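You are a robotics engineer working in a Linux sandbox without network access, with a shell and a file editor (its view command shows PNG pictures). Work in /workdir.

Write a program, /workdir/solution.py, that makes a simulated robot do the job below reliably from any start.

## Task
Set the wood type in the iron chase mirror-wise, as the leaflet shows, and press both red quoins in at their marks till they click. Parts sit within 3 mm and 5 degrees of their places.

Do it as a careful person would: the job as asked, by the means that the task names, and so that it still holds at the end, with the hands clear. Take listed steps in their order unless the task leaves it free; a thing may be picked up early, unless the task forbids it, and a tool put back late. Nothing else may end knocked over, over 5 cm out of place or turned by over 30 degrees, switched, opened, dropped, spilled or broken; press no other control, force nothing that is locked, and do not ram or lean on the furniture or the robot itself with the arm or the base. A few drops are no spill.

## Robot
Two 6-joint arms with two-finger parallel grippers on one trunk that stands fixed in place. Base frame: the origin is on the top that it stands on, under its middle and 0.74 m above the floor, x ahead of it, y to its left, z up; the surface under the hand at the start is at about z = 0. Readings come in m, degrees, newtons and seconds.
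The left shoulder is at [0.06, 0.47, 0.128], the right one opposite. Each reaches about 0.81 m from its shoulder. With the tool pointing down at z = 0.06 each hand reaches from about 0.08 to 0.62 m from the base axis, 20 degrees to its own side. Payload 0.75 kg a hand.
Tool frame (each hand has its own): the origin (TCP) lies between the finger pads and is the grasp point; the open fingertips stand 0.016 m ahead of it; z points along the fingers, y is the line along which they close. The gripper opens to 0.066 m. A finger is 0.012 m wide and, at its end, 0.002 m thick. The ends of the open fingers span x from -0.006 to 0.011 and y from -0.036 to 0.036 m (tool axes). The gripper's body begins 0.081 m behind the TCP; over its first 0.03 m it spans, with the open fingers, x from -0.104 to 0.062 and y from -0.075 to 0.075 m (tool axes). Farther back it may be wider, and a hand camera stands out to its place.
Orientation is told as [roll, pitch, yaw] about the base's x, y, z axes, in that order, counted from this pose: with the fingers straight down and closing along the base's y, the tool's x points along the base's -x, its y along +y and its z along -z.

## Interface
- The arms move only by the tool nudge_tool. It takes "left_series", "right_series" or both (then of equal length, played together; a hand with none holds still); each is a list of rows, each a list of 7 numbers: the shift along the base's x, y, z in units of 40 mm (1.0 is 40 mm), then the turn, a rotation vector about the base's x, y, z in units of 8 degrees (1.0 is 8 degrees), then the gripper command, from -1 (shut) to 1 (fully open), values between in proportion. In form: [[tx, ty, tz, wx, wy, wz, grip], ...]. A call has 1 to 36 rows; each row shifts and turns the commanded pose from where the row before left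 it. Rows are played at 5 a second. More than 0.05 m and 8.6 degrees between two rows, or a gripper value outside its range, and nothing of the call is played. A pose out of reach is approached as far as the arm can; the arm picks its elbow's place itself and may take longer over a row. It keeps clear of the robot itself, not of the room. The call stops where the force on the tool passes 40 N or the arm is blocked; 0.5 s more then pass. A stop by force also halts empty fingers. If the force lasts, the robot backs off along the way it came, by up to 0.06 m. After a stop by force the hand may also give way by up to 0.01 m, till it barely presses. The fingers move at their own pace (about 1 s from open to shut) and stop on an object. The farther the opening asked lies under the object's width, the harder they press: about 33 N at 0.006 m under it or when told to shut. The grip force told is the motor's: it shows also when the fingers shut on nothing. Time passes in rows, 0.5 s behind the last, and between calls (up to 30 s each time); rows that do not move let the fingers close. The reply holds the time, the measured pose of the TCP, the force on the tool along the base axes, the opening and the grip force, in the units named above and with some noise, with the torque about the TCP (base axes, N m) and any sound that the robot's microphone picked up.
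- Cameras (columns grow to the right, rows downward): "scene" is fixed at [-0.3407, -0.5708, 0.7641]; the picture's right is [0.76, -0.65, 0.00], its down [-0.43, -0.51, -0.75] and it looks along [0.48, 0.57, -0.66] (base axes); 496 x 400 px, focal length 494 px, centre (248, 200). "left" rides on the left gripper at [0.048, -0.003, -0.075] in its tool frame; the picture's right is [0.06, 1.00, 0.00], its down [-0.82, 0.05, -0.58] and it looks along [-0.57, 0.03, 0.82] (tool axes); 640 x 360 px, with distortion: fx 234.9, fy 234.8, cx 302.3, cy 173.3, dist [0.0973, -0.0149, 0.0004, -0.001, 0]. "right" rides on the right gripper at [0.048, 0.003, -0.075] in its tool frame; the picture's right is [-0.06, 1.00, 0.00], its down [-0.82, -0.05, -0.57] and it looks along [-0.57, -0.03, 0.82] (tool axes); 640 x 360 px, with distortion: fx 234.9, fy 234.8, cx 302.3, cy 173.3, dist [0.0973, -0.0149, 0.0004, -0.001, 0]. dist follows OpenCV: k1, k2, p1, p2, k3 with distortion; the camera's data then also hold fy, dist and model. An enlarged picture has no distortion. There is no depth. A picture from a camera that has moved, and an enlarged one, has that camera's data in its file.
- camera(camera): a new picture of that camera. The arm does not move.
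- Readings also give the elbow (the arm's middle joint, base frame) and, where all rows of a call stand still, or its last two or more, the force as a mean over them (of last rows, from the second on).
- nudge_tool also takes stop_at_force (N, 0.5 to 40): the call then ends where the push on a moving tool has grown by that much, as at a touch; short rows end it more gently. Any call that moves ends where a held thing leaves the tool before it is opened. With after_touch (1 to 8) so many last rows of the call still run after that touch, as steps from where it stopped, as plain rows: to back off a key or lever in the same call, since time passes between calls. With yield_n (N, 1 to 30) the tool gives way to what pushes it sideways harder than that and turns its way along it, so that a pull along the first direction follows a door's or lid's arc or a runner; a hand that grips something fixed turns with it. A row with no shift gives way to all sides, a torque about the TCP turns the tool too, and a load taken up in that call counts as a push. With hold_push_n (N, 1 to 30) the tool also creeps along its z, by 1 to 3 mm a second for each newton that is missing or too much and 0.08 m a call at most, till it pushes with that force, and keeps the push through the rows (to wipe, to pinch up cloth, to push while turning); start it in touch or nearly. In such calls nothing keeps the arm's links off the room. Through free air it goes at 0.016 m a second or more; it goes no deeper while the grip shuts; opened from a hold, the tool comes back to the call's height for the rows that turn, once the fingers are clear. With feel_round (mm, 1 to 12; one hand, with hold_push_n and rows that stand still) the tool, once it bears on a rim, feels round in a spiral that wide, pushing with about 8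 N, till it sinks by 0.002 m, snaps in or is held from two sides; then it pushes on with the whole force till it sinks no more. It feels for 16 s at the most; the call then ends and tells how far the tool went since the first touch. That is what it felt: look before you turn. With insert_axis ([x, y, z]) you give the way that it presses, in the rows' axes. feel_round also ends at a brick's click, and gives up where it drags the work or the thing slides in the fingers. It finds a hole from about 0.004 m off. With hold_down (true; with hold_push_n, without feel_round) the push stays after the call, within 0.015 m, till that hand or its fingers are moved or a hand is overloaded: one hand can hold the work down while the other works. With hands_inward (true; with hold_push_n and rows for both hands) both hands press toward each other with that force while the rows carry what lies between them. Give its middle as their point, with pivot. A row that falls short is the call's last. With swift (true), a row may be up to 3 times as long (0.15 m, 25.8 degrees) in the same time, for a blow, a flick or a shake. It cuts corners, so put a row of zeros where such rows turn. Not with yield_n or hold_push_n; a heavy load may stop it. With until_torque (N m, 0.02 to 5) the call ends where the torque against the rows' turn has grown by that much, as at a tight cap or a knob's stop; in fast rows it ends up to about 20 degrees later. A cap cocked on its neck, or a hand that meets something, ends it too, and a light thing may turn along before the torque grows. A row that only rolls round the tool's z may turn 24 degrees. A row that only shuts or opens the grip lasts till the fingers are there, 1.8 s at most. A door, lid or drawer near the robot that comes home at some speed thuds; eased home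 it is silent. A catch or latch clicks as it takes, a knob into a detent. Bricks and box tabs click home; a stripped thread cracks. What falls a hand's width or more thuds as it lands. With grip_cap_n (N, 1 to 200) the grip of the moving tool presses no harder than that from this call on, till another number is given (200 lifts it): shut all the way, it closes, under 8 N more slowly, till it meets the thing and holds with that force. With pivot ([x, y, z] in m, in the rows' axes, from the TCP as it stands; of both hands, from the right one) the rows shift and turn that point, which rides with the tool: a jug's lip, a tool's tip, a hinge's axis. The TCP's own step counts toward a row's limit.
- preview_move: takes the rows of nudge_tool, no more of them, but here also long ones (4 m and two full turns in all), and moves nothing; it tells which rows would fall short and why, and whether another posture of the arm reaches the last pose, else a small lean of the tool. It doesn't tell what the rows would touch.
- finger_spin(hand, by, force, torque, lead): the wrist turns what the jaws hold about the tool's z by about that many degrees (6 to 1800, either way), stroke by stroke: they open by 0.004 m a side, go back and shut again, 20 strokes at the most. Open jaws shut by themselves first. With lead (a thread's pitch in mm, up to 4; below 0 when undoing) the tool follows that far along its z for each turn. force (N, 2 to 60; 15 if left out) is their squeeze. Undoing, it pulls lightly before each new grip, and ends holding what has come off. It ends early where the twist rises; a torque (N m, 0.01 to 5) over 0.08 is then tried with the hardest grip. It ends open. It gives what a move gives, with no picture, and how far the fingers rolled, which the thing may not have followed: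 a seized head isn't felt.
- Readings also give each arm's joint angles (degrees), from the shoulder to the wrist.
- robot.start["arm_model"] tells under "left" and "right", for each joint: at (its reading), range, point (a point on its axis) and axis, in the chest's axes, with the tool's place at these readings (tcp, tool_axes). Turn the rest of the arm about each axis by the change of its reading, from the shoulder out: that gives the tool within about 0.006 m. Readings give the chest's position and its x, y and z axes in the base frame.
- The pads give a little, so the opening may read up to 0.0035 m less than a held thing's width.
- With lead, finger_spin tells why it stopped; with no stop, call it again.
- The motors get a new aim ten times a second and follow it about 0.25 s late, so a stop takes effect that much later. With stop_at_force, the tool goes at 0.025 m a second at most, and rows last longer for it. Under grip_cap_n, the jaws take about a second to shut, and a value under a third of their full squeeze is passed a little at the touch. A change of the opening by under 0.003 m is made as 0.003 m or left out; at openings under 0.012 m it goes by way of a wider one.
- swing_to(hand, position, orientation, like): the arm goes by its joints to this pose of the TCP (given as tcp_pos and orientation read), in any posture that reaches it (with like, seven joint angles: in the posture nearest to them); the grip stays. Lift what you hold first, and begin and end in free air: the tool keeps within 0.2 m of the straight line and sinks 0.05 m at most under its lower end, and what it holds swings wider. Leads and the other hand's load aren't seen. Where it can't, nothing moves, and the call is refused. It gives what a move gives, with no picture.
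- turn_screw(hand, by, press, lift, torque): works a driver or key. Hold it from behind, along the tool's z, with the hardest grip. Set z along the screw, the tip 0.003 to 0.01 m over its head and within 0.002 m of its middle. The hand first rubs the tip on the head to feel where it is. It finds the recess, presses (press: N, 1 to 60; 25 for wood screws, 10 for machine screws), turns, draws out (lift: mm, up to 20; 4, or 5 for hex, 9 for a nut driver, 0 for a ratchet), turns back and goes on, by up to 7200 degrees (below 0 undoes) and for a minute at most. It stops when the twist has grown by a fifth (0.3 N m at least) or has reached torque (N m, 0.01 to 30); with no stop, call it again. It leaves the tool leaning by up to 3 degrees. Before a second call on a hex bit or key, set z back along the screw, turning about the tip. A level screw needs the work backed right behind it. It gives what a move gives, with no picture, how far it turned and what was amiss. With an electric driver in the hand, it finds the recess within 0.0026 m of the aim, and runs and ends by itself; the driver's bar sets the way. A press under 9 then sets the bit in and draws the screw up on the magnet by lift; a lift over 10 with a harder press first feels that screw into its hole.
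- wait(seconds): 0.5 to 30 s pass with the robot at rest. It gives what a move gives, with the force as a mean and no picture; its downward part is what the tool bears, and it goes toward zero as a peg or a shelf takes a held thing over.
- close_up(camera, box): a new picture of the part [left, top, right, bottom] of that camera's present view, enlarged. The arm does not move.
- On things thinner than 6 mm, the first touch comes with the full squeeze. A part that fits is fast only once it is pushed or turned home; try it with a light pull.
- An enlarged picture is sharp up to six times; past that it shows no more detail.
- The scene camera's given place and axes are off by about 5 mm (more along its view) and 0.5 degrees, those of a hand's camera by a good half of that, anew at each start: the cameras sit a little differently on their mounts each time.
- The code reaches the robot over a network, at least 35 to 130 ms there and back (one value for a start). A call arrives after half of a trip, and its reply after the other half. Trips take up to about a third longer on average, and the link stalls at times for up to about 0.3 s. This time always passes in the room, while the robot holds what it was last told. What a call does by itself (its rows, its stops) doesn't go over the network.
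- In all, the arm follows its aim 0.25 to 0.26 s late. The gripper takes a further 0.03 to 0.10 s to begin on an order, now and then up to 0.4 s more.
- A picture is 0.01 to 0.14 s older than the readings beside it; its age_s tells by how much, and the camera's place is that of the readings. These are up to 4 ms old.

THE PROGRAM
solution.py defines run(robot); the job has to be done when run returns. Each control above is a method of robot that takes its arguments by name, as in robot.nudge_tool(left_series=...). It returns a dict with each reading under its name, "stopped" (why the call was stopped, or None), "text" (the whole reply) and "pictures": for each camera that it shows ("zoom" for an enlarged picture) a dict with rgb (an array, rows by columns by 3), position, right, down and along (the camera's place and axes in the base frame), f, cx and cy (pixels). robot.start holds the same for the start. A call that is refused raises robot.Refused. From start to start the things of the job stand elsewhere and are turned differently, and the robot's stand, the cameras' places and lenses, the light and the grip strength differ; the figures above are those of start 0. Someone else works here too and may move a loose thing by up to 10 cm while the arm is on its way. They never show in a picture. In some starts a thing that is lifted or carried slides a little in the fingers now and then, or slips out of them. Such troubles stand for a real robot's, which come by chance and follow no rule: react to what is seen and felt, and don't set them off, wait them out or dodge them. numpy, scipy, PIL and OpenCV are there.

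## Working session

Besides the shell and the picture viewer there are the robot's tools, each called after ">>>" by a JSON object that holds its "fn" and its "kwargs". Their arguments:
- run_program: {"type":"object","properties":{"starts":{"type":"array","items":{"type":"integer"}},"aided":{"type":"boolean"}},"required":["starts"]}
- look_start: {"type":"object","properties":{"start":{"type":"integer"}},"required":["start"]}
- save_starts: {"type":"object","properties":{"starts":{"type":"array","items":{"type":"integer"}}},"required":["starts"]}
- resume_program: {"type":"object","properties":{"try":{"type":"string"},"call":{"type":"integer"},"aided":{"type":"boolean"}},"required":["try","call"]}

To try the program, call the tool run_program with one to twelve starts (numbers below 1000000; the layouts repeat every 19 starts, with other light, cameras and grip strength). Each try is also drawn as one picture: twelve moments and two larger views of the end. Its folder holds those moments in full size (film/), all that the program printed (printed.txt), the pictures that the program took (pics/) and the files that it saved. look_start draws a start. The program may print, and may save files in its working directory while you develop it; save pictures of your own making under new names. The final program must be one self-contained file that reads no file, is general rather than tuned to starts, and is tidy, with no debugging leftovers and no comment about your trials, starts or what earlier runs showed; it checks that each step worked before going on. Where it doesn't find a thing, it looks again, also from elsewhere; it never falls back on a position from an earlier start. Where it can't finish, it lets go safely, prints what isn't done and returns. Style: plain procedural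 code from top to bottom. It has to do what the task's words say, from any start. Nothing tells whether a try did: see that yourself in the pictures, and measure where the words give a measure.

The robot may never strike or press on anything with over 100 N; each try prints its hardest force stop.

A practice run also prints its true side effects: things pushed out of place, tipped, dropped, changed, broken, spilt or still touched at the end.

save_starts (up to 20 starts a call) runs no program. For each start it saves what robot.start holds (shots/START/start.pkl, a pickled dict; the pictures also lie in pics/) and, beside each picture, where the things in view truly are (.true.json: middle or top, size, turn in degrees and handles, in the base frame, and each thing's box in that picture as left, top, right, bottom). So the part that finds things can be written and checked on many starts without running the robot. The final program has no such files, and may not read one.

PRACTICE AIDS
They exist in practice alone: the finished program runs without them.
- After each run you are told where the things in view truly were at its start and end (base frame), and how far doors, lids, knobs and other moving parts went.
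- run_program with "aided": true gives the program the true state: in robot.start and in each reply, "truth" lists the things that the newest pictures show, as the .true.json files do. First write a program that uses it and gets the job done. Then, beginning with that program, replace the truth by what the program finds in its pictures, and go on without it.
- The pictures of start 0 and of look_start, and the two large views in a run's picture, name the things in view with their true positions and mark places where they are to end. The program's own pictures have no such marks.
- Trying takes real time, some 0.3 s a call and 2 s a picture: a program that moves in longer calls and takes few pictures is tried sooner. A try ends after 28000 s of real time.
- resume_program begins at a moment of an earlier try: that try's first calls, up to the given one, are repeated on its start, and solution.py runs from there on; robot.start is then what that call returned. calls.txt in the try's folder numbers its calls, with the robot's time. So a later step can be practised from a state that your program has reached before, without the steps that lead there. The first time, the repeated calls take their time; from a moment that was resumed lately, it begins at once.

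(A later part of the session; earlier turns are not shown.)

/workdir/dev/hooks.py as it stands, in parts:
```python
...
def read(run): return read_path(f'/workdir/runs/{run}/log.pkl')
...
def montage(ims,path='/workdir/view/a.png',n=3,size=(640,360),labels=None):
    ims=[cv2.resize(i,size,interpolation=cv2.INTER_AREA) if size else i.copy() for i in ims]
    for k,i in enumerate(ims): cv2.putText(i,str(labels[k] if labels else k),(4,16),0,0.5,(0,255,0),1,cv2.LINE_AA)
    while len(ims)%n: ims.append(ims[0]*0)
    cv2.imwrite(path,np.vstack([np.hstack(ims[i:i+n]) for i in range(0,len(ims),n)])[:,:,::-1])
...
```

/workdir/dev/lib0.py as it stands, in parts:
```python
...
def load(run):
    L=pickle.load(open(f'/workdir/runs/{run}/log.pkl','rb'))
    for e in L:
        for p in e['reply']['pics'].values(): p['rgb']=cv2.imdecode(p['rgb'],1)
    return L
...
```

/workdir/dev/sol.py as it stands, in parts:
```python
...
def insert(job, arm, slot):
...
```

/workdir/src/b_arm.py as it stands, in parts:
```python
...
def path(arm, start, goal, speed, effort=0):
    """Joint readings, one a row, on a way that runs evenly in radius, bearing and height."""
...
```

```bash
cd /workdir && cut -c1-170 runs/016_start0/dbg.txt | head -110; ls runs/016_start0/fit | wc -l
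```

```text
[112] chase 280.6 3.0 10.0 0.0 0.0 0.6 [array([ 0.7,  0. ,  0.7, -0.1,  2.2,  3.2]), array([ 0.3, -0.5,  0.8,  1.2, -1.2,  0.4])] 17
[112] [('T', 92, 174), ('E', 230, -380), ('quoin', 381, 145), ('T', 363, -156), ('quoin', 439, -93), ('I', 152, 298), ('P', 8, 310), ('S', 436, 382), ('O', 312, 184), ('t
[112] letter & 288.8 -207.9 0.2 -0.4 -0.3 164.0 right cost 2.5 grip 0.0 0.0 11.8 0.0 20.0 0.0  t 248
[115]     identify letter & share 0.64 n 416 strain 1.8 lead 90 | 285.3 -212.9 -1.7 0.3 0.0 163.3
[117]     second letter & share 0.60 n 413 strain 2.8 | 284.9 -212.9 -1.4 1.0 0.2 163.3
[121]     grip letter & share 0.60 n 325 strain 0.9 | moved -0.6 -0.0 -0.1 -0.4 0.2 0.0 | grip 0.6 0.0 11.4 0.3 19.9 -0.1 w 41.0
[123]     grip letter & share 0.62 n 322 strain 1.6 | moved 0.1 0.1 0.1 0.1 -0.0 -0.0 | grip 0.5 -0.0 11.4 0.3 19.9 -0.1 w 41.0
[124]     chase  share 0.69 n 202 strain 0.8 | 0.5 -0.0 0.6 -0.1 -0.4 -0.3
[127]     low 3.3 -0.3 2.4 -0.1 -0.0 0.1
[128]     left 1.7 0.5 1.7 0.4 -0.7 0.2
[129]     down 1.8 1.2 0.5 0.3 -0.6 0.1
[134]     chase  share 0.66 n 272 strain 1.8 | 2.2 -0.1 1.5 -0.4 0.3 0.2
[135]     place letter & share 0.63 n 416 strain 2.5 | 34.3 68.2 0.1 0.5 -0.1 -90.2
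[135] wide spacer 419.1 51.4 0.1 -0.1 -0.4 18.0 left cost 0.1 grip 0.0 0.0 7.5 0.0 0.0 180.0  t 303
[139]     identify wide spacer share 0.63 n 210 strain 5.2 | 417.9 51.2 -4.1 1.7 0.0 -161.6
[141]     second wide spacer share 0.58 n 210 strain 0.5 | 418.2 51.6 -4.2 1.6 -0.1 -161.6
[147]     grip wide spacer share 0.68 n 167 strain 1.8 | moved -0.9 -0.2 -0.6 0.4 -0.5 0.0 | grip -1.5 -0.2 8.6 -0.5 -0.6 180.0 w 41.2
[149]     grip wide spacer share 0.77 n 167 strain 5.1 | moved 0.1 -0.5 -0.1 -0.7 2.7 0.2 | grip -1.4 -0.7 8.6 3.7 0.5 179.7 w 41.2
[150]     chase  share 0.61 n 365 strain 1.2 | -0.9 0.1 -0.0 0.2 -0.5 0.2
[155]     low 3.4 -0.1 2.6 -0.1 0.2 0.1
[156]     left 1.1 1.5 5.8 0.0 -0.3 -0.0
[157]     down 1.2 0.4 0.7 -0.1 -0.3 -0.1
[162]     chase  share 0.71 n 492 strain 0.6 | -0.6 0.1 -0.0 0.2 -0.4 0.1
[163]     place wide spacer share 0.97 n 93 strain 3.9 | 32.6 36.4 -2.3 -0.3 -0.2 -90.8
[163] letter S 323.5 -278.4 0.3 -0.5 -1.1 133.6 right cost 0.5 grip 0.0 0.0 11.0 0.0 0.0 0.0  t 348
[167]     identify letter S share 0.65 n 391 strain 1.3 | 322.6 -279.7 -0.6 -0.4 -0.4 133.6
[169]     second letter S share 0.60 n 384 strain 0.3 | 322.6 -279.5 -0.5 -0.3 -0.5 133.6
[173]     grip letter S share 0.59 n 288 strain 2.6 | moved -0.9 0.0 -0.1 0.0 -0.2 -0.1 | grip 1.6 -0.0 11.5 -0.0 0.2 0.1 w 41.0
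[175]     grip letter S share 0.61 n 291 strain 9.3 | moved 0.1 0.1 0.1 0.3 -0.0 -0.1 | grip 1.5 -0.1 11.3 -0.3 0.2 0.2 w 41.0
[176]     chase  share 0.68 n 256 strain 0.6 | 0.8 0.6 0.4 -0.1 -0.4 -0.1
[179]     low 3.8 -0.4 2.9 -0.2 -0.1 -0.1
[180]     left 1.6 0.5 2.7 0.2 -0.6 -0.0
[181]     down 1.9 0.7 0.3 0.3 -0.5 -0.0
[186]     chase  share 0.58 n 363 strain 0.5 | 0.9 0.7 0.7 0.0 -0.3 -0.2
[187]     place letter S share 0.65 n 391 strain 3.4 | 34.6 11.6 0.5 0.1 0.3 -89.9
[187] letter T 363.2 -155.7 0.1 0.3 -0.1 69.5 right cost 0.3 grip 0.0 0.0 11.0 0.0 0.0 180.0  t 395
[190]     identify letter T share 0.55 n 340 strain 1.7 lead 16 | 363.0 -158.7 -0.5 0.0 -0.4 69.3
[192]     second letter T share 0.59 n 332 strain 2.4 | 363.0 -159.0 -0.7 -0.4 -0.1 69.2
[196]     grip letter T share 0.64 n 249 strain 0.7 | moved 1.1 0.0 -0.5 0.1 -0.5 -0.2 | grip 1.3 0.0 12.1 0.9 0.1 -179.8 w 41.0
[198]     grip letter T share 0.66 n 249 strain 11.0 | moved 0.2 -0.1 0.5 -0.4 0.6 0.2 | grip 1.5 -0.1 11.6 0.1 -0.5 -180.0 w 41.0
[199]     chase  share 0.70 n 281 strain 0.5 | -1.2 0.1 0.6 0.3 0.1 -0.0
[202]     low 4.2 -0.8 2.8 -0.1 -0.1 -0.2
[203]     left 0.2 -1.7 3.5 0.2 -0.2 0.1
[204]     down 0.2 -0.9 0.7 0.3 -0.3 0.0
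[209]     chase  share 0.66 n 385 strain 0.4 | -1.3 0.3 0.7 0.2 0.1 0.0
[210]     place letter T share 0.69 n 231 strain 1.3 | 32.2 -14.0 0.7 0.7 -0.4 -89.8
[210] letter O 312.0 184.0 0.1 -0.3 -0.1 27.6 left cost 0.6 grip 0.0 0.0 11.4 -15.7 0.0 179.3  t 435
[214]     identify letter O share 0.69 n 374 strain 1.8 | 310.3 185.6 -2.3 0.5 -0.4 -151.7
[216]     second letter O share 0.62 n 372 strain 0.6 | 310.0 185.5 -2.5 0.7 -0.3 -151.8
[220]     grip letter O share 0.69 n 281 strain 4.8 | moved 0.6 0.0 0.6 0.0 -0.1 0.2 | grip 0.8 0.0 10.2 -15.7 -0.1 179.1 w 41.0
[222]     grip letter O share 0.63 n 281 strain 3.4 | moved 0.1 -0.0 0.0 0.0 -0.1 0.0 | grip 0.8 0.0 10.2 -15.9 -0.1 179.1 w 41.0
[223]     chase  share 0.62 n 158 strain 2.0 | -0.9 -0.1 0.4 -0.0 -0.7 0.2
[225]     low 3.4 -0.3 2.7 0.1 -0.1 -0.1
[226]     left -1.0 1.1 3.8 -0.4 -0.0 0.2
[227]     down -1.1 0.2 -0.3 -0.5 0.1 0.1
[232]     chase  share 0.74 n 327 strain 0.5 | -0.6 0.0 0.2 0.0 -0.3 0.2
[233]     place letter O share 0.74 n 256 strain 2.6 | 33.3 -42.3 0.4 0.4 0.9 -90.1
[234] letter P 104.6 -22.1 0.0 -0.0 -0.2 157.1 right cost 0.6 grip 0.0 0.0 11.0 0.0 0.0 0.0  t 477
[238]     identify letter P share 0.61 n 371 strain 2.2 lead 35 | 104.7 -23.7 -2.6 -0.0 0.4 157.2
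[240]     second letter P share 0.57 n 365 strain 0.4 | 104.9 -23.9 -2.5 0.2 0.4 157.3
[244]     grip letter P share 0.56 n 277 strain 1.9 | moved -0.8 0.1 -0.1 0.1 -0.3 0.0 | grip 1.0 -0.1 11.7 -0.1 0.4 -0.0 w 41.0
[246]     grip letter P share 0.61 n 276 strain 3.1 | moved 0.1 -0.0 0.2 0.0 -0.1 -0.1 | grip 0.9 -0.1 11.4 -0.1 0.4 0.1 w 41.0
[247]     chase  share 0.49 n 465 strain 0.1 | 1.2 0.4 0.6 0.1 -0.0 -0.2
[247] !! Trying again: the chase cannot be made out
[250]     grip letter P share 0.54 n 277 strain 0.9 | moved -0.1 -0.0 -0.2 0.0 0.0 0.1 | grip 1.0 -0.0 11.6 -0.1 0.4 0.0 w 41.0
[255] letter P 211.3 -199.4 0.0 -0.0 -0.0 -147.3 right cost 0.0 grip 0.0 0.0 11.0 0.0 0.0 0.0  t 523
[258]     identify letter P share 0.53 n 371 strain 0.6 | 211.5 -198.4 -1.7 0.2 0.0 -147.2
[258] !! Trying again: the letter P is not where it was
[271] letter P 209.9 -197.3 0.1 -0.5 -0.0 -147.2 right cost 0.0 grip 0.0 0.0 11.0 0.0 0.0 0.0  t 561
[274]     identify letter P share 0.54 n 371 strain 1.9 | 211.9 -198.6 -1.9 0.1 -0.2 -147.2
[274] !! Trying again: the letter P is not where it was
[287] letter P 209.9 -197.5 0.1 -0.6 -0.1 -146.9 right cost 0.0 grip 0.0 0.0 11.0 0.0 0.0 0.0  t 601
[290]     identify letter P share 0.55 n 371 strain 1.1 lead 25 | 211.8 -198.6 -1.9 0.2 -0.1 -147.2
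[292]     second letter P share 0.58 n 366 strain 0.9 | 211.7 -199.0 -1.4 0.2 -0.4 -147.3
[296]     grip letter P share 0.55 n 285 strain 0.5 | moved 0.5 0.0 -0.2 0.0 -0.3 0.0 | grip -0.4 -0.0 11.0 -0.0 0.3 -0.0 w 41.0
[298]     grip letter P share 0.62 n 284 strain 1.2 | moved 0.1 0.0 0.2 -0.1 -0.0 -0.0 | grip -0.4 -0.1 10.8 0.0 0.3 0.0 w 41.0
[299]     chase  share 0.48 n 467 strain 0.1 | 0.9 0.3 0.8 0.1 -0.2 -0.2
[299] !! Trying again: the chase cannot be made out
[302]     grip letter P share 0.64 n 285 strain 5.7 | moved -0.1 -0.0 -0.2 0.1 -0.0 -0.0 | grip -0.4 -0.0 11.0 -0.1 0.3 0.0 w 41.0
[307] letter P 350.7 -178.0 0.0 0.0 0.0 -49.9 right cost 0.0 grip 0.0 0.0 11.0 0.0 0.0 0.0  t 639
[310]     identify letter P share 0.60 n 371 strain 2.3 | 351.5 -175.0 -0.8 0.6 -0.3 -49.9
[312]     second letter P share 0.55 n 367 strain 0.8 | 351.4 -175.2 -0.9 0.7 -0.5 -50.0
[316]     grip letter P share 0.62 n 286 strain 8.0 | moved 1.5 0.0 -0.1 -0.2 -0.1 -0.2 | grip -1.2 -0.0 11.5 0.2 0.0 0.2 w 41.0
[318]     grip letter P share 0.61 n 287 strain 0.5 | moved 0.1 0.0 0.2 0.0 0.0 -0.0 | grip -1.3 -0.0 11.3 0.2 0.0 0.2 w 41.0
[319]     chase  share 0.51 n 467 strain 0.2 | 0.7 0.2 0.7 0.1 -0.2 -0.1
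[322]     low 3.6 -0.7 13.3 -0.1 -0.0 0.0
[323]     left 1.0 -0.6 13.8 0.3 -0.2 0.2
[324]     down 1.6 -0.8 0.2 0.2 -0.5 0.1
[329]     chase  share 0.39 n 588 strain 0.3 | 1.5 -0.2 0.6 -0.2 0.5 -0.0
[329] !! Trying again: the chase cannot be made out
[329] letter P 314.3 -69.7 10.2 -0.2 -0.6 -89.3 right cost 5.9 grip 0.0 0.0 11.0 0.0 0.0 0.0  t 678
[332]     identify letter P share 0.59 n 305 strain 0.4 | 315.2 -68.8 11.0 -0.2 -0.8 -89.1
[334]     second letter P share 0.58 n 308 strain 0.4 | 315.3 -69.3 11.1 -0.3 -0.9 -89.2
[338]     grip letter P share 0.61 n 287 strain 1.5 | moved 0.8 0.0 -0.1 -0.0 0.6 -0.1 | grip -0.8 -0.0 10.7 0.0 -0.7 0.1 w 41.0
[340]     grip letter P share 0.61 n 286 strain 0.8 | moved -0.0 0.0 -0.0 0.1 -0.0 -0.0 | grip -0.8 -0.0 10.7 -0.0 -0.7 0.1 w 41.0
[341]     chase  share 0.46 n 465 strain 0.3 | 0.9 0.3 0.8 0.1 -0.1 -0.2
[341] !! Trying again: the chase cannot be made out
[344]     grip letter P share 0.63 n 286 strain 4.5 | moved -0.1 -0.0 -0.2 0.0 -0.0 0.0 | grip -0.7 -0.0 10.9 -0.1 -0.7 0.0 w 41.0
[349] letter P 198.4 -221.7 0.0 0.0 0.0 -51.4 right cost 0.0 grip 0.0 0.0 11.0 0.0 0.0 0.0  t 708
[352]     identify letter P share 0.62 n 371 strain 1.6 | 198.2 -219.2 -2.0 0.2 -0.3 -51.3
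[354]     second letter P share 0.58 n 367 strain 0.9 | 198.2 -219.7 -1.6 0.3 -0.5 -51.4
[358]     grip letter P share 0.60 n 286 strain 4.9 | moved 1.7 0.0 -0.1 0.1 -0.1 -0.1 | grip -1.7 -0.0 11.3 -0.1 0.1 0.1 w 41.0
[360]     grip letter P share 0.60 n 288 strain 1.7 | moved 0.1 0.0 0.1 -0.1 0.0 -0.0 | grip -1.8 -0.0 11.2 -0.1 0.1 0.2 w 41.0
[361]     chase  share 0.48 n 466 strain 0.3 | 1.0 0.2 0.6 0.1 -0.2 -0.2
[361] !! Trying again: the chase cannot be made out
[364]     grip letter P share 0.64 n 288 strain 5.7 | moved -0.1 0.0 -0.2 0.0 -0.0 -0.0 | grip -1.7 -0.0 11.3 -0.1 0.1 0.2 w 41.0
[369] letter P 426.1 -221.2 0.0 0.0 0.0 -30.4 right cost 0.0 grip 0.0 0.0 11.0 0.0 0.0 0.0  t 739
[372]     identify letter P share 0.63 n 371 strain 2.0 | 427.6 -219.0 -0.5 0.6 -0.4 -30.6
[374]     second letter P share 0.57 n 367 strain 0.7 | 427.5 -219.1 -0.6 0.6 -0.6 -30.6
[378]     grip letter P share 0.63 n 286 strain 15.4 | moved 1.2 0.0 0.1 -0.3 0.1 -0.2 | grip -1.5 -0.0 10.9 0.3 -0.1 0.2 w 41.0
104
```

```bash
cd /workdir && cat > dev/mf.py <<'E'
import sys,cv2,glob,numpy as np
run=sys.argv[1];ims=[];labs=[]
for a in sys.argv[2:]:
    for f in sorted(glob.glob(f'/workdir/runs/{run}/fit/{int(a):04d}_*')):
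        ims.append(cv2.imread(f)[:,:,::-1].copy());labs.append(f.split('/')[-1][:-4])
import hooks
hooks.montage(ims,n=2 if len(ims)>1 else 1,size=(800,450) if len(ims)>1 else (1280,720),labels=labs)
E
python3 dev/mf.py 016_start0 247 329 258 163 135 121
```

```text
(no output)
```

View /workdir/view/a.png

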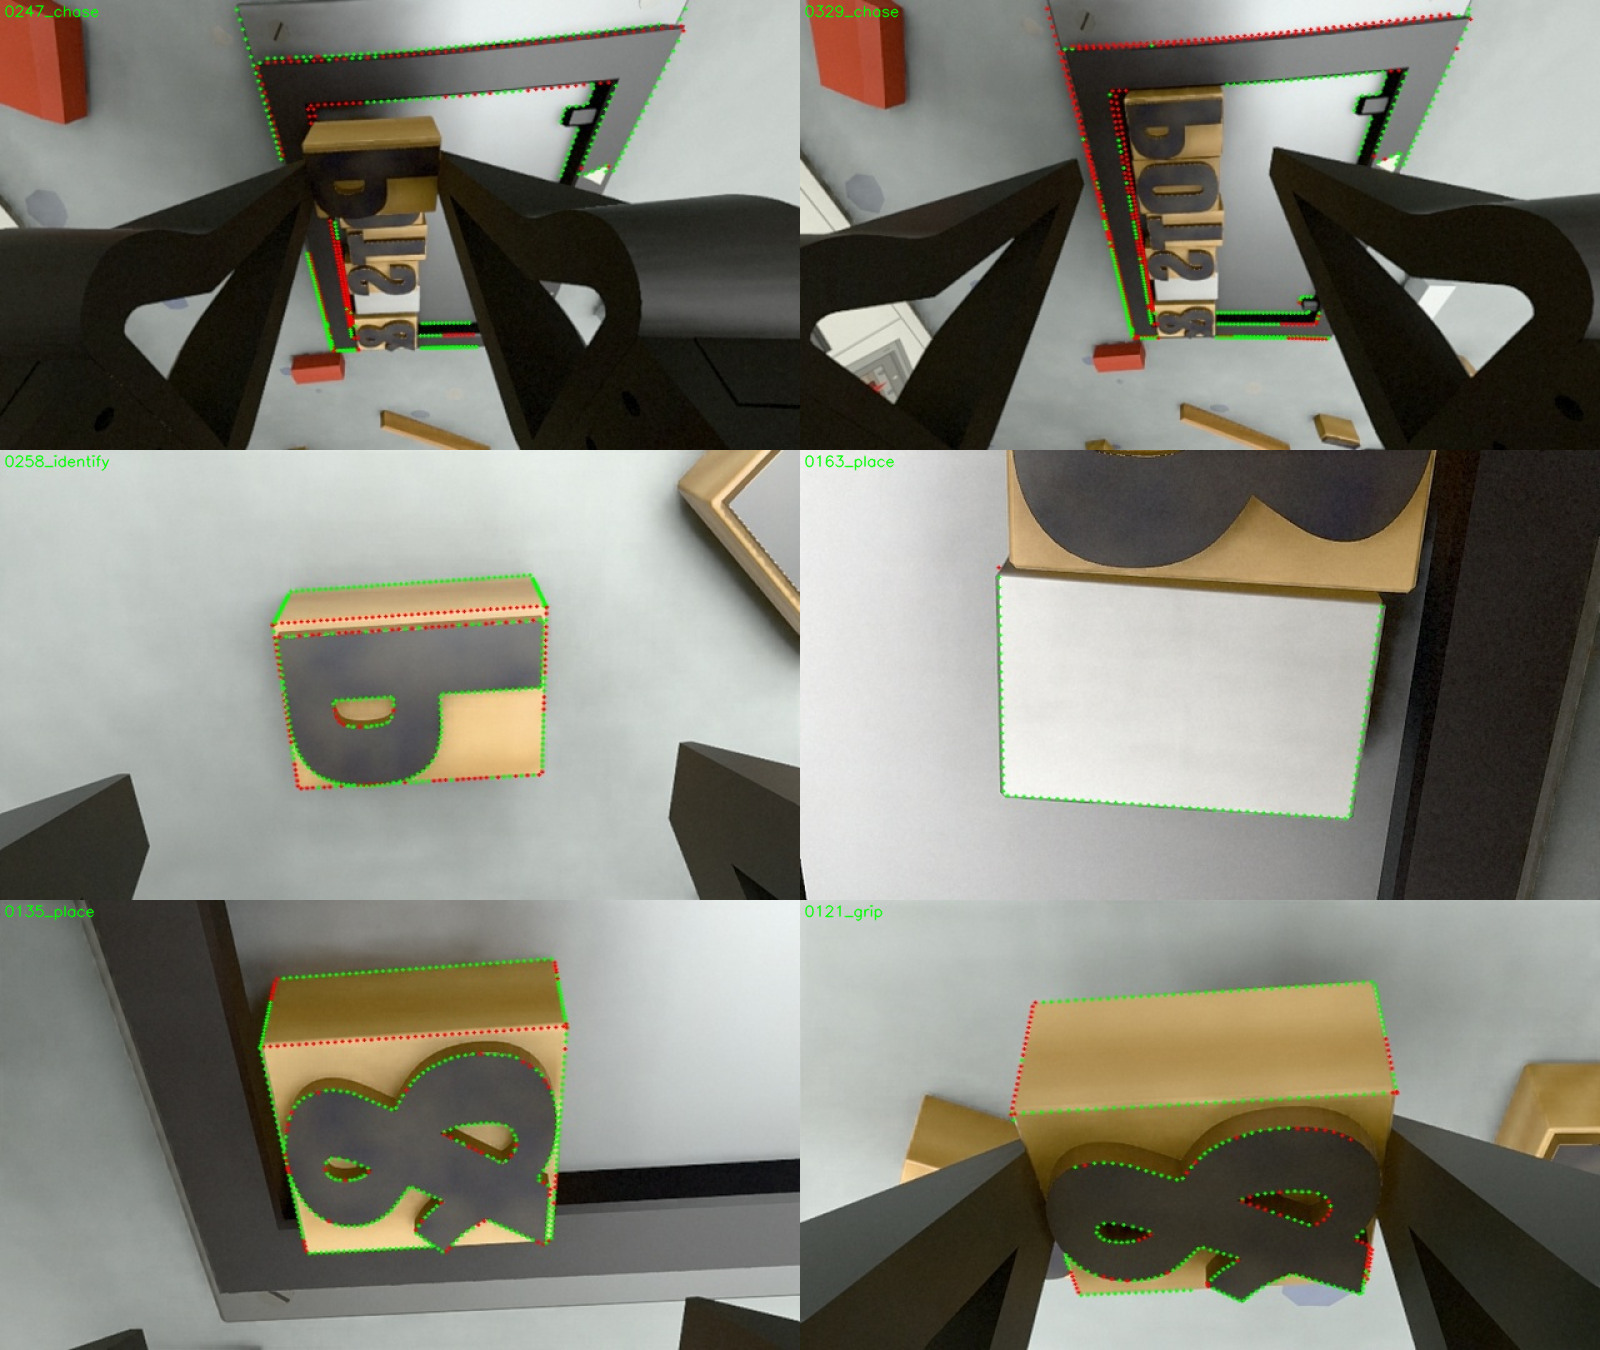

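```bash
cd /workdir && grep -n "thin reglet" runs/016_start1/dbg.txt | head -3; cut -c1-150 runs/016_start1/dbg.txt | sed -n 3,125p | grep -v identify | grep -v second
```

```text
2:[112] [('&', 177, -117), ('E', 235, -383), ('quoin', 441, -107), ('quoin', 420, 106), ('T', 453, -181), ('S', 212, -272), ('P', 141, -230), ('thin reglet', 401, 254), ('N', 456, -27), ('T', 48, 106), ('I', 269, 294), ('P', 303, 203), ('O', 188, 218), ('R', 148, 0), ('S', 32, 295), ('thick reglet', 422, -302), ('narrow spacer', 80, 214), ('wide spacer', 332, 285)]
78:[285] thin reglet 401.1 253.6 0.6 -0.2 -0.5 -89.9 left cost 0.0 grip 0.0 0.0 7.5 0.0 0.0 180.0  t 579
79:[289]     identify thin reglet share 0.79 n 400 strain 1.2 lead 0 | 398.6 255.6 -0.5 0.5 0.3 -89.7
[112] letter & 176.6 -117.5 0.2 0.0 -0.8 169.9 right cost 2.5 grip 0.0 0.0 11.8 0.0 20.0 0.0  t 243
[121]     grip letter & share 0.65 n 328 strain 0.4 | moved -0.6 -0.1 -0.0 -0.3 0.2 0.2 | grip -0.0 0.1 11.2 0.3 19.9 -0.3 w 41.2
[123]     grip letter & share 0.65 n 327 strain 23.0 | moved 0.1 0.1 0.1 0.3 -0.0 -0.1 | grip -0.1 -0.0 11.2 0.0 19.9 -0.1 w 41.2
[124]     chase  share 0.74 n 166 strain 0.6 | 1.3 -0.9 -0.9 -0.1 -0.1 -0.0
[128]     low 3.6 0.3 2.4 0.0 -0.3 -0.0
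[129]     left 1.7 -0.4 2.9 0.4 -0.5 0.2
[130]     down 1.9 -0.5 1.0 0.3 -0.6 0.1
[135]     chase  share 0.78 n 254 strain 1.3 | 0.9 -1.5 -0.6 -0.0 -0.4 -0.3
[136]     place letter & share 0.63 n 395 strain 5.5 | 36.0 67.9 0.4 -0.2 0.1 -89.4
[136] wide spacer 332.1 285.4 0.0 0.0 0.0 118.7 left cost 0.0 grip 0.0 0.0 7.5 0.0 0.0 180.0  t 300
[146]     grip wide spacer share 0.49 n 165 strain 8.9 | moved -0.3 0.4 -1.0 -0.6 -0.2 0.2 | grip -1.1 0.4 8.2 0.1 0.9 179.8 w 41.2
[148]     grip wide spacer share 0.76 n 165 strain 0.8 | moved -0.0 -1.2 -0.1 -0.4 0.1 0.2 | grip -1.2 -0.7 8.3 0.3 1.6 179.7 w 41.2
[149]     chase  share 0.57 n 364 strain 0.2 | -0.8 1.0 -0.2 -0.1 -0.5 0.2
[152]     low 4.0 0.1 2.3 -0.0 -0.0 0.0
[153]     left 1.5 0.9 7.3 0.4 -0.6 -0.0
[154]     down 0.9 -0.3 1.0 0.1 -0.6 -0.0
[159]     chase  share 0.52 n 481 strain 0.1 | -0.0 0.6 0.5 0.3 -0.0 -0.3
[160]     place wide spacer share 0.77 n 109 strain 6.7 | 31.4 36.3 -2.9 -0.1 -1.1 -90.4
[161] letter S 32.2 294.9 0.2 0.4 -0.2 -59.9 left cost 0.0 grip 0.0 0.0 11.0 0.0 0.0 180.0  t 342
[170]     grip letter S share 0.56 n 284 strain 4.2 | moved -0.4 0.0 0.2 0.6 -0.5 -0.0 | grip -1.5 0.0 10.9 0.5 0.9 -180.0 w 41.2
[172]     grip letter S share 0.63 n 284 strain 5.3 | moved 0.1 -0.0 0.2 -0.1 0.1 0.1 | grip -1.3 -0.0 10.6 -0.3 -0.7 179.9 w 41.2
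[173]     chase  share 0.57 n 320 strain 0.2 | 0.3 0.8 0.8 0.6 -0.1 -0.3
[178]     low 4.9 0.4 5.7 0.2 -0.7 -0.1
[179]     left -1.6 2.2 5.6 -0.1 -0.3 0.3
[180]     down -1.4 -0.3 -0.1 -0.3 -0.3 0.3
[185]     chase  share 0.62 n 451 strain 0.5 | -0.3 0.4 -0.1 0.2 -0.4 -0.0
[186]     place letter S share 0.61 n 337 strain 1.6 | 33.9 11.1 0.3 -0.2 -0.2 -89.9
[188] letter T 47.7 105.7 0.1 0.1 -0.3 30.0 left cost 0.4 grip 0.0 0.0 11.0 0.0 0.0 180.0  t 388
[191] !! Trying again: the letter I lies otherwise than thought
[191] letter T 453.1 -180.8 0.1 -0.2 -0.1 75.5 right cost 0.0 grip 0.0 0.0 11.0 0.0 0.0 0.0  t 393
[201]     grip letter T share 0.57 n 240 strain 17.5 | moved -2.5 0.1 -0.3 0.2 -0.4 -0.1 | grip 3.1 -0.1 11.3 -0.2 0.5 0.1 w 41.2
[203]     grip letter T share 0.59 n 243 strain 14.7 | moved 0.2 -0.0 -1.6 0.3 -3.1 -0.2 | grip 3.0 -0.1 12.9 -0.5 3.5 0.3 w 41.2
[204]     chase  share 0.60 n 279 strain 0.7 | 0.6 -0.8 -0.2 -0.2 -0.4 -0.1
[208]     low 3.3 -0.3 2.0 0.1 0.1 0.1
[209]     left 1.0 -0.1 2.4 0.2 -0.5 0.1
[210]     down 1.3 0.4 -0.3 0.3 -0.5 0.1
[215]     chase  share 0.68 n 388 strain 0.4 | 0.5 -0.6 -0.4 -0.2 -0.4 -0.1
[216]     place letter T share 0.55 n 340 strain 3.8 | 36.5 -14.8 0.4 0.1 0.1 -89.7
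[216] letter O 187.8 217.9 0.1 0.4 -0.4 89.5 left cost 0.6 grip 0.0 0.0 11.4 -15.7 0.0 179.3  t 449
[228]     grip letter O share 0.70 n 283 strain 4.8 | moved -0.2 0.0 0.3 -0.1 0.0 0.1 | grip -0.3 0.0 11.2 -15.6 0.1 179.3 w 41.2
[230]     grip letter O share 0.62 n 283 strain 9.2 | moved 0.1 -0.0 0.2 -0.1 0.0 0.0 | grip -0.2 -0.0 11.0 -15.6 0.2 179.2 w 41.2
[231]     chase  share 0.66 n 157 strain 1.8 | -0.1 0.6 -0.2 -0.3 -0.7 0.2
[235]     low 2.7 -0.4 3.4 -0.1 0.2 -0.1
[236]     left -1.0 -0.7 5.5 -0.1 -0.5 -0.0
[237]     down -0.8 -0.7 0.8 -0.4 -0.2 0.0
[242]     chase  share 0.67 n 329 strain 1.2 | -0.0 0.8 0.1 0.2 -0.6 0.3
[243]     place letter O share 0.72 n 274 strain 2.2 | 32.5 -42.9 -0.0 0.1 0.3 -90.3
[243] letter P 141.0 -230.4 0.2 0.6 -0.1 -24.1 right cost 0.0 grip 0.0 0.0 11.0 0.0 0.0 0.0  t 496
[254]     grip letter P share 0.39 n 293 strain 0.9 | moved -0.0 -2.7 -0.4 -0.3 -0.0 -0.2 | grip -0.1 2.7 11.1 0.3 0.0 0.2 w 41.2
[254] !! Trying again: the letter P cannot be made out in the hand
[258]     grip letter P share 0.55 n 286 strain 23.9 | moved 0.1 0.0 -0.0 -0.2 0.1 -0.1 | grip -0.3 -0.0 10.7 0.2 -0.0 0.1 w 41.2
[263] letter P 295.4 -183.8 0.0 0.0 0.0 -70.8 right cost 0.0 grip 0.0 0.0 11.0 0.0 0.0 0.0  t 539
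[272]     grip letter P share 0.54 n 288 strain 28.0 | moved 0.8 0.0 -0.2 -0.1 -0.4 -0.0 | grip -0.6 -0.0 10.8 0.1 0.3 0.0 w 41.2
[274]     grip letter P share 0.62 n 289 strain 19.4 | moved 0.1 0.0 0.2 -0.1 0.0 -0.0 | grip -0.7 -0.0 10.7 0.3 0.3 0.0 w 41.2
[275]     chase  share 0.51 n 418 strain 0.1 | 0.2 -0.8 -0.2 0.2 -0.2 0.0
[277]     low 2.7 0.4 14.0 -0.1 0.0 0.1
[278]     left 0.7 0.7 14.3 0.3 -0.3 0.1
[279]     down 0.7 0.9 0.3 0.5 -0.2 0.2
[284]     chase  share 0.59 n 568 strain 0.5 | 0.5 -0.8 -0.0 0.1 -0.4 0.1
[285]     place letter P share 0.56 n 281 strain 3.4 | 37.0 -72.4 0.2 -0.4 -0.5 -89.9
[285] thin reglet 401.1 253.6 0.6 -0.2 -0.5 -89.9 left cost 0.0 grip 0.0 0.0 7.5 0.0 0.0 180.0  t 579
[296]     grip thin reglet share 0.76 n 211 strain 6.8 | moved -0.2 0.0 1.5 -0.4 -1.3 0.0 | grip -0.1 0.0 5.6 -1.9 0.6 180.0 w 7.4
[298]     grip thin reglet share 0.72 n 211 strain 5.0 | moved 1.0 -0.1 1.1 -0.3 -0.3 0.1 | grip 1.0 -0.1 4.6 -2.3 1.2 179.9 w 7.4
[299]     chase  share 0.88 n 134 strain 0.4 | -0.3 0.9 -0.7 -0.2 -0.0 0.1
[301]     low 3.7 0.5 10.6 0.2 -4.0 -0.0
[302]     left -0.9 0.2 11.6 -0.1 -3.9 0.1
[303]     down -1.3 0.2 4.1 -0.4 -0.3 0.2
[306]     grip thin reglet share 0.71 n 211 strain 13.5 | moved -0.4 -0.1 1.0 -0.5 3.8 -0.2 | grip 0.6 -0.2 3.6 -3.7 -2.0 -179.9 w 7.4
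[307]     chase  share 0.88 n 136 strain 0.4 | -0.5 0.6 -0.6 -0.3 -0.0 0.1
[309]     low 2.7 -0.1 10.8 0.1 -4.0 -0.2
[310]     left -1.6 0.1 12.9 -0.2 -4.3 0.1
[311]     down -1.8 0.9 5.1 -0.5 -0.1 0.3
[314]     grip thin reglet share 0.71 n 212 strain 10.6 | moved -0.8 -0.1 0.7 -0.4 4.1 -0.1 | grip -0.2 -0.2 3.0 -10.1 -2.6 -179.6 w 7.4
[315]     chase  share 0.86 n 135 strain 0.4 | -0.5 0.6 -0.7 -0.3 -0.0 0.1
[320]     low 3.6 -0.0 11.4 0.1 -4.2 0.0
[321]     left -1.9 1.9 13.2 -0.5 -4.3 0.1
[322]     down -2.5 2.5 5.3 -0.8 -0.2 0.4
[325]     grip thin reglet share 0.70 n 215 strain 12.3 | moved -0.3 -0.1 0.1 -0.5 3.6 0.1 | grip -0.5 -0.4 2.9 -15.8 -3.5 -179.2 w 7.4
[326]     chase  share 0.84 n 136 strain 0.3 | -0.5 0.3 -0.7 -0.2 0.1 0.0
[328]     low 3.2 -0.4 11.1 -0.0 -4.1 -0.1
[329]     left -3.4 1.7 12.9 -0.6 -3.7 0.2
[330]     down -4.2 2.3 5.3 -0.8 -0.2 0.7
[330] !! Trying again: the thin reglet does not go down into its place
[334]     grip thin reglet share 0.68 n 213 strain 23.4 | moved 0.1 -0.3 -2.2 0.1 6.8 0.4 | grip 0.2 -0.6 5.1 26.3 3.4 177.6 w 7.4
[339] thin reglet 354.4 321.6 0.0 0.0 0.0 79.8 left cost 0.0 grip 0.0 0.0 7.5 0.0 0.0 180.0  t 687
[348]     grip thin reglet share 0.89 n 210 strain 1.5 | moved 1.3 -0.2 -0.8 -0.0 0.9 -0.2 | grip 1.4 -0.2 8.6 -1.4 -0.1 -179.8 w 7.4
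[350]     grip thin reglet share 0.77 n 206 strain 9.7 | moved 0.8 0.2 2.4 -0.3 -1.3 0.3 | grip 2.3 -0.0 6.2 -0.7 0.6 179.9 w 7.4
[351]     chase  share 0.85 n 142 strain 0.4 | -0.3 0.6 -0.6 -0.3 0.0 0.0
[356]     low 2.7 0.2 10.4 0.1 -4.0 0.1
[357]     left -6.1 2.4 9.0 -0.2 -3.3 0.5
[358]     down -5.4 3.3 4.3 -0.4 0.8 0.7
[361]     grip thin reglet share 0.69 n 208 strain 13.1 | moved -0.4 0.0 0.4 -0.4 3.7 -0.3 | grip 1.9 -0.0 5.9 -5.2 -1.2 -179.7 w 7.4
[362]     chase  share 0.87 n 138 strain 0.4 | -0.4 0.6 -0.4 -0.3 0.0 0.1
[366]     low 2.6 -0.5 10.0 -0.0 -3.8 0.1
[367]     left -6.0 3.5 10.3 -0.2 -3.4 0.6
[368]     down -6.6 4.2 4.1 -0.5 0.4 0.7
[371]     grip thin reglet share 0.68 n 209 strain 11.7 | moved 0.0 -0.1 0.4 -0.4 3.5 0.0 | grip 1.8 -0.1 5.5 -10.6 -1.9 -179.5 w 7.4
[372]     chase  share 0.86 n 136 strain 0.3 | -0.5 0.5 -0.5 -0.3 0.1 0.1
[376]     low 3.0 -0.8 10.4 0.1 -4.0 -0.0
[377]     left -7.3 4.6 9.4 -0.5 -3.1 0.6
[378]     down -7.9 5.0 4.5 -0.3 0.8 1.0
[381]     grip thin reglet share 0.64 n 211 strain 13.0 | moved -0.2 -0.0 0.9 -0.4 4.5 -0.1 | grip 1.5 -0.2 4.6 -17.6 -2.5 -178.9 w 7.4
[382]     chase  share 0.84 n 140 strain 0.3 | -0.3 0.4 -0.5 -0.3 0.1 -0.0
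[386]     low 3.8 -0.0 10.5 0.1 -4.1 -0.1
```

```bash
cd /workdir && python3 dev/mf.py 016_start1 296 299 306 307 326 285
```

```text
(no output)
```

View /workdir/view/a.png

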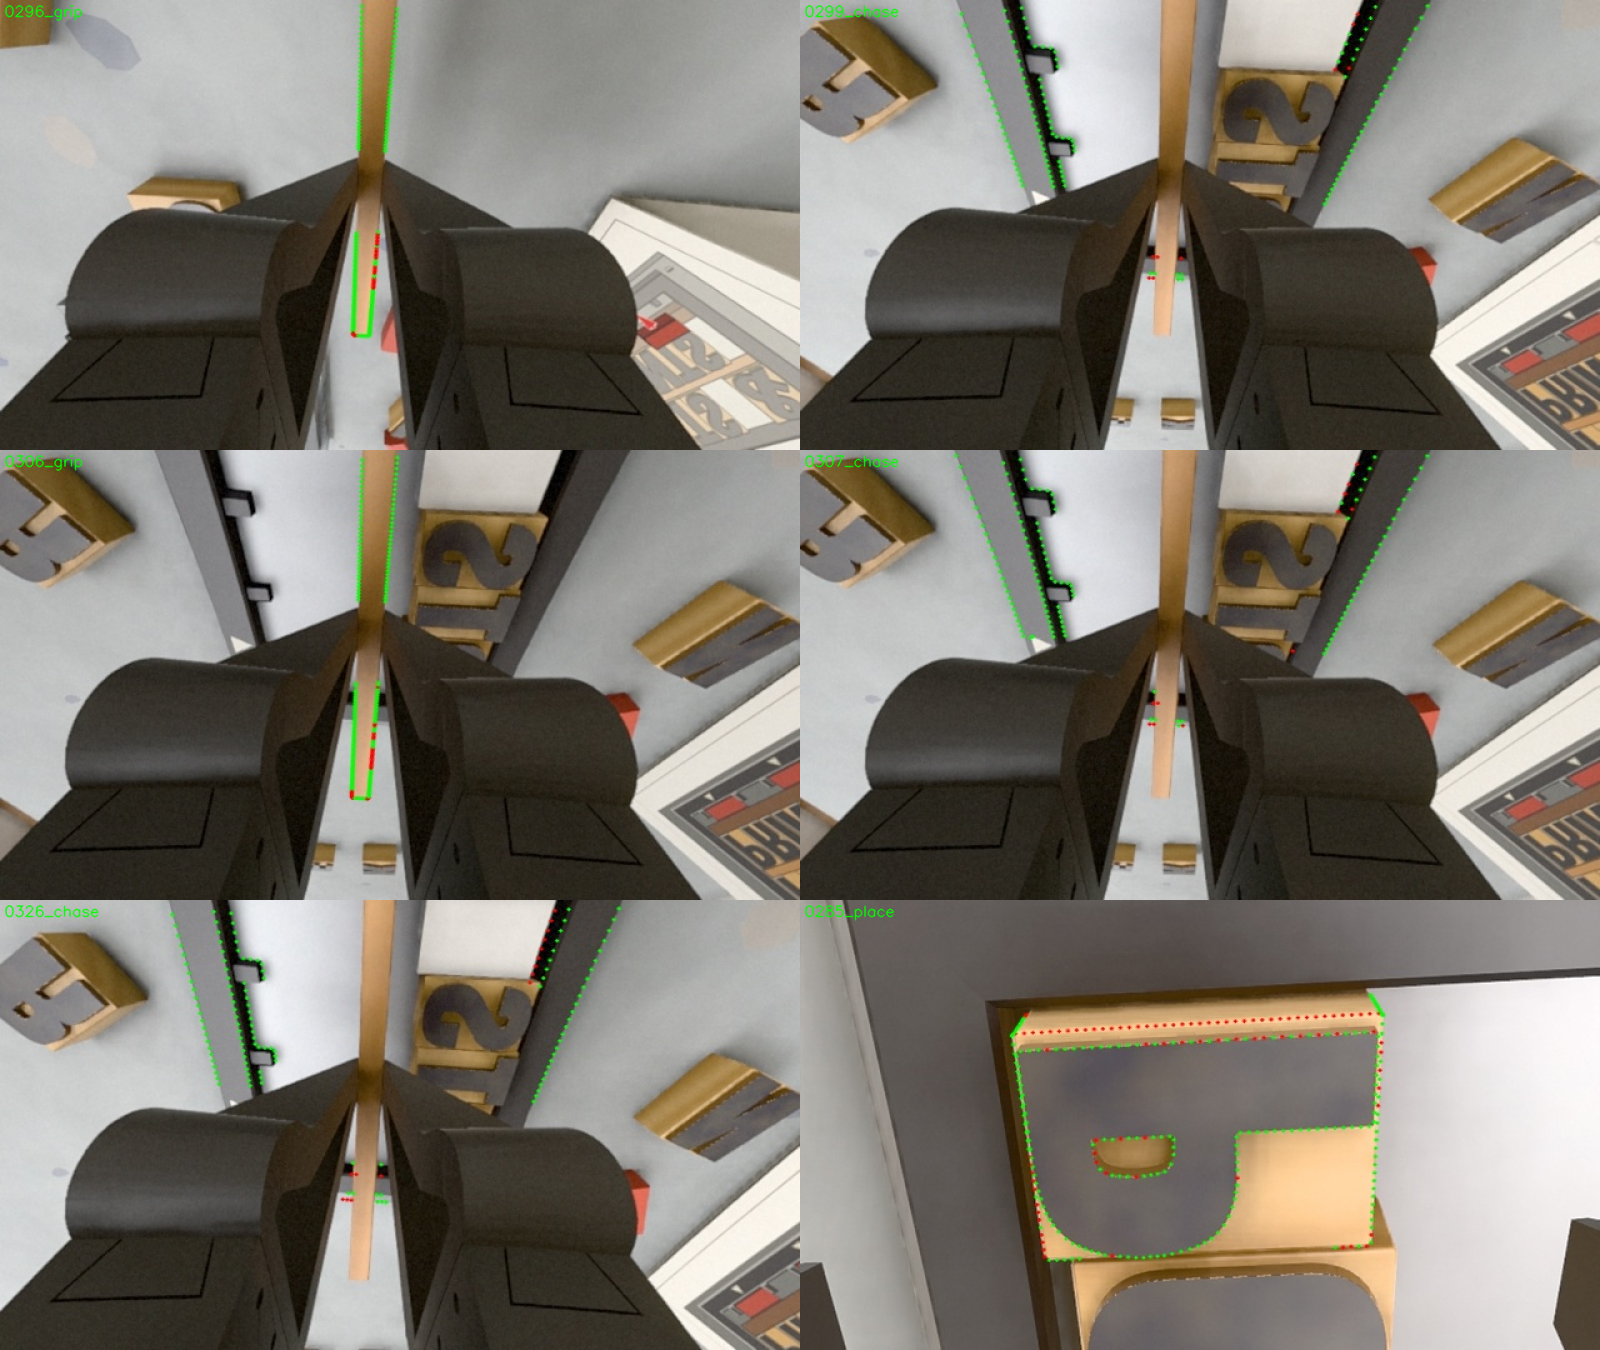

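```bash
cd /workdir && python3 - <<'E'
import json,sys
sys.path.insert(0,'dev');import hooks
t=json.load(open('shots/1/pics/000_scene.true.json')) if False else None
import glob
for f in glob.glob('shots/1/**/*scene*.true.json',recursive=True):
    for o in json.load(open(f)) if isinstance(json.load(open(f)),list) else json.load(open(f)).get('things',[]): print(str(o)[:200])
L=hooks.read('016_start1')
for n in (253,254,255): print(L[n][0],{k:v for k,v in L[n][2].items() if k in('time_s','right_tcp_pos','right_orientation','stopped')}, L[n][2]['pictures'].keys())
print(L[254][2]['text'][:1200])
E
```

```text
{'name': 'letter p block', 'centre': [0.139, -0.233, 0.012], 'size': [0.028, 0.042, 0.023], 'yaw': -25.0, 'tilt': 0, 'foot_top_z': [0.0, 0.023], 'box': [277, 287, 288, 302]}
{'name': 'letter o block', 'centre': [0.191, 0.216, 0.012], 'size': [0.031, 0.042, 0.023], 'yaw': 89.0, 'tilt': 0, 'foot_top_z': [0.0, 0.023], 'box': [225, 185, 239, 198]}
{'name': 'letter t block', 'centre': [0.452, -0.183, 0.012], 'size': [0.025, 0.042, 0.023], 'yaw': 75.0, 'tilt': 0, 'foot_top_z': [0.0, 0.023], 'box': [349, 239, 364, 250]}
{'name': 'letter s block', 'centre': [0.035, 0.294, 0.012], 'size': [0.026, 0.042, 0.023], 'yaw': -61.0, 'tilt': 0, 'foot_top_z': [0.0, 0.023], 'box': [177, 186, 190, 199]}
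{'name': 'wide spacer', 'centre': [0.335, 0.281, 0.008], 'size': [0.026, 0.042, 0.016], 'yaw': 119.0, 'tilt': 0, 'foot_top_z': [0.0, 0.016], 'box': [253, 161, 265, 173]}
{'name': 'ampersand block', 'centre': [0.174, -0.119, 0.012], 'size': [0.036, 0.042, 0.023], 'yaw': 169.0, 'tilt': 0, 'foot_top_z': [0.0, 0.023], 'box': [267, 254, 281, 271]}
{'name': 'thin reglet', 'centre': [0.402, 0.249, 0.008], 'size': [0.172, 0.008, 0.016], 'yaw': 90.0, 'tilt': 0, 'foot_top_z': [0.0, 0.016], 'box': [267, 150, 291, 183]}
{'name': 'letter p block', 'centre': [0.305, 0.2, 0.012], 'size': [0.028, 0.042, 0.023], 'yaw': -90.0, 'tilt': 0, 'foot_top_z': [0.0, 0.023], 'box': [255, 177, 269, 190]}
{'name': 'letter r block', 'centre': [0.148, 0.0, 0.012], 'size': [0.03, 0.042, 0.023], 'yaw': 123.0, 'tilt': 0, 'foot_top_z': [0.0, 0.023], 'box': [243, 231, 257, 247]}
{'name': 'letter i block', 'centre': [0.273, 0.293, 0.012], 'size': [0.014, 0.042, 0.023], 'yaw': -33.0, 'tilt': 0, 'foot_top_z': [0.0, 0.023], 'box': [240, 163, 245, 176]}
{'name': 'letter n block', 'centre': [0.454, -0.032, 0.012], 'size': [0.032, 0.042, 0.023], 'yaw': 158.0, 'tilt': 0, 'foot_top_z': [0.0, 0.023], 'box': [326, 205, 338, 219]}
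{'name': 'letter t block', 'centre': [0.048, 0.107, 0.012], 'size': [0.025, 0.042, 0.023], 'yaw': 30.0, 'tilt': 0, 'foot_top_z': [0.0, 0.023], 'box': [202, 221, 216, 234]}
{'name': 'narrow spacer', 'centre': [0.082, 0.216, 0.008], 'size': [0.016, 0.042, 0.016], 'yaw': -137.0, 'tilt': 0, 'foot_top_z': [0.0, 0.016], 'box': [198, 199, 211, 207]}
{'name': 'thick reglet', 'centre': [0.416, -0.308, 0.008], 'size': [0.172, 0.013, 0.016], 'yaw': 169.0, 'tilt': 0, 'foot_top_z': [0.0, 0.016], 'box': [344, 268, 395, 287]}
{'name': 'wedge quoin', 'centre': [0.43, 0.099, 0.008], 'size': [0.044, 0.016, 0.022], 'yaw': -100.0, 'tilt': 90, 'foot_top_z': [0.0, 0.016]}
{'name': 'wedge quoin', 'centre': [0.448, -0.107, 0.008], 'size': [0.044, 0.016, 0.022], 'yaw': 113.0, 'tilt': 90, 'foot_top_z': [0.0, 0.016], 'box': [335, 223, 350, 235]}
nudge_tool {'stopped': None, 'time_s': 485.2, 'right_tcp_pos': [0.1353, -0.2346, 0.0718], 'right_orientation': [0.8, -1.0, 153.8]} dict_keys([])
close_up {'stopped': None} dict_keys(['zoom'])
nudge_tool {'stopped': None, 'time_s': 487.5, 'right_tcp_pos': [0.1348, -0.2344, 0.0768], 'right_orientation': [0.9, -1.0, 153.8]} dict_keys([])
2.59 times; it has an f, cx and cy of its own
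```

```bash
cd /workdir && grep -n "^\[191\]" runs/016_start1/dbg.txt; python3 dev/mf.py 016_start1 191 146 160 254; cat runs/016_start1/*.json 2>/dev/null | head -c 300; ls runs/016_start1
```

```text
37:[191]     identify letter I share 0.61 n 296 strain 1.5 lead 1 | 47.0 104.7 -1.0 0.5 0.2 -149.6
38:[191] !! Trying again: the letter I lies otherwise than thought
39:[191] letter T 453.1 -180.8 0.1 -0.2 -0.1 75.5 right cost 0.0 grip 0.0 0.0 11.0 0.0 0.0 0.0  t 393
calls.txt
dbg.txt
film
film.png
fit
log.pkl
pics
printed.txt
solution.py
```

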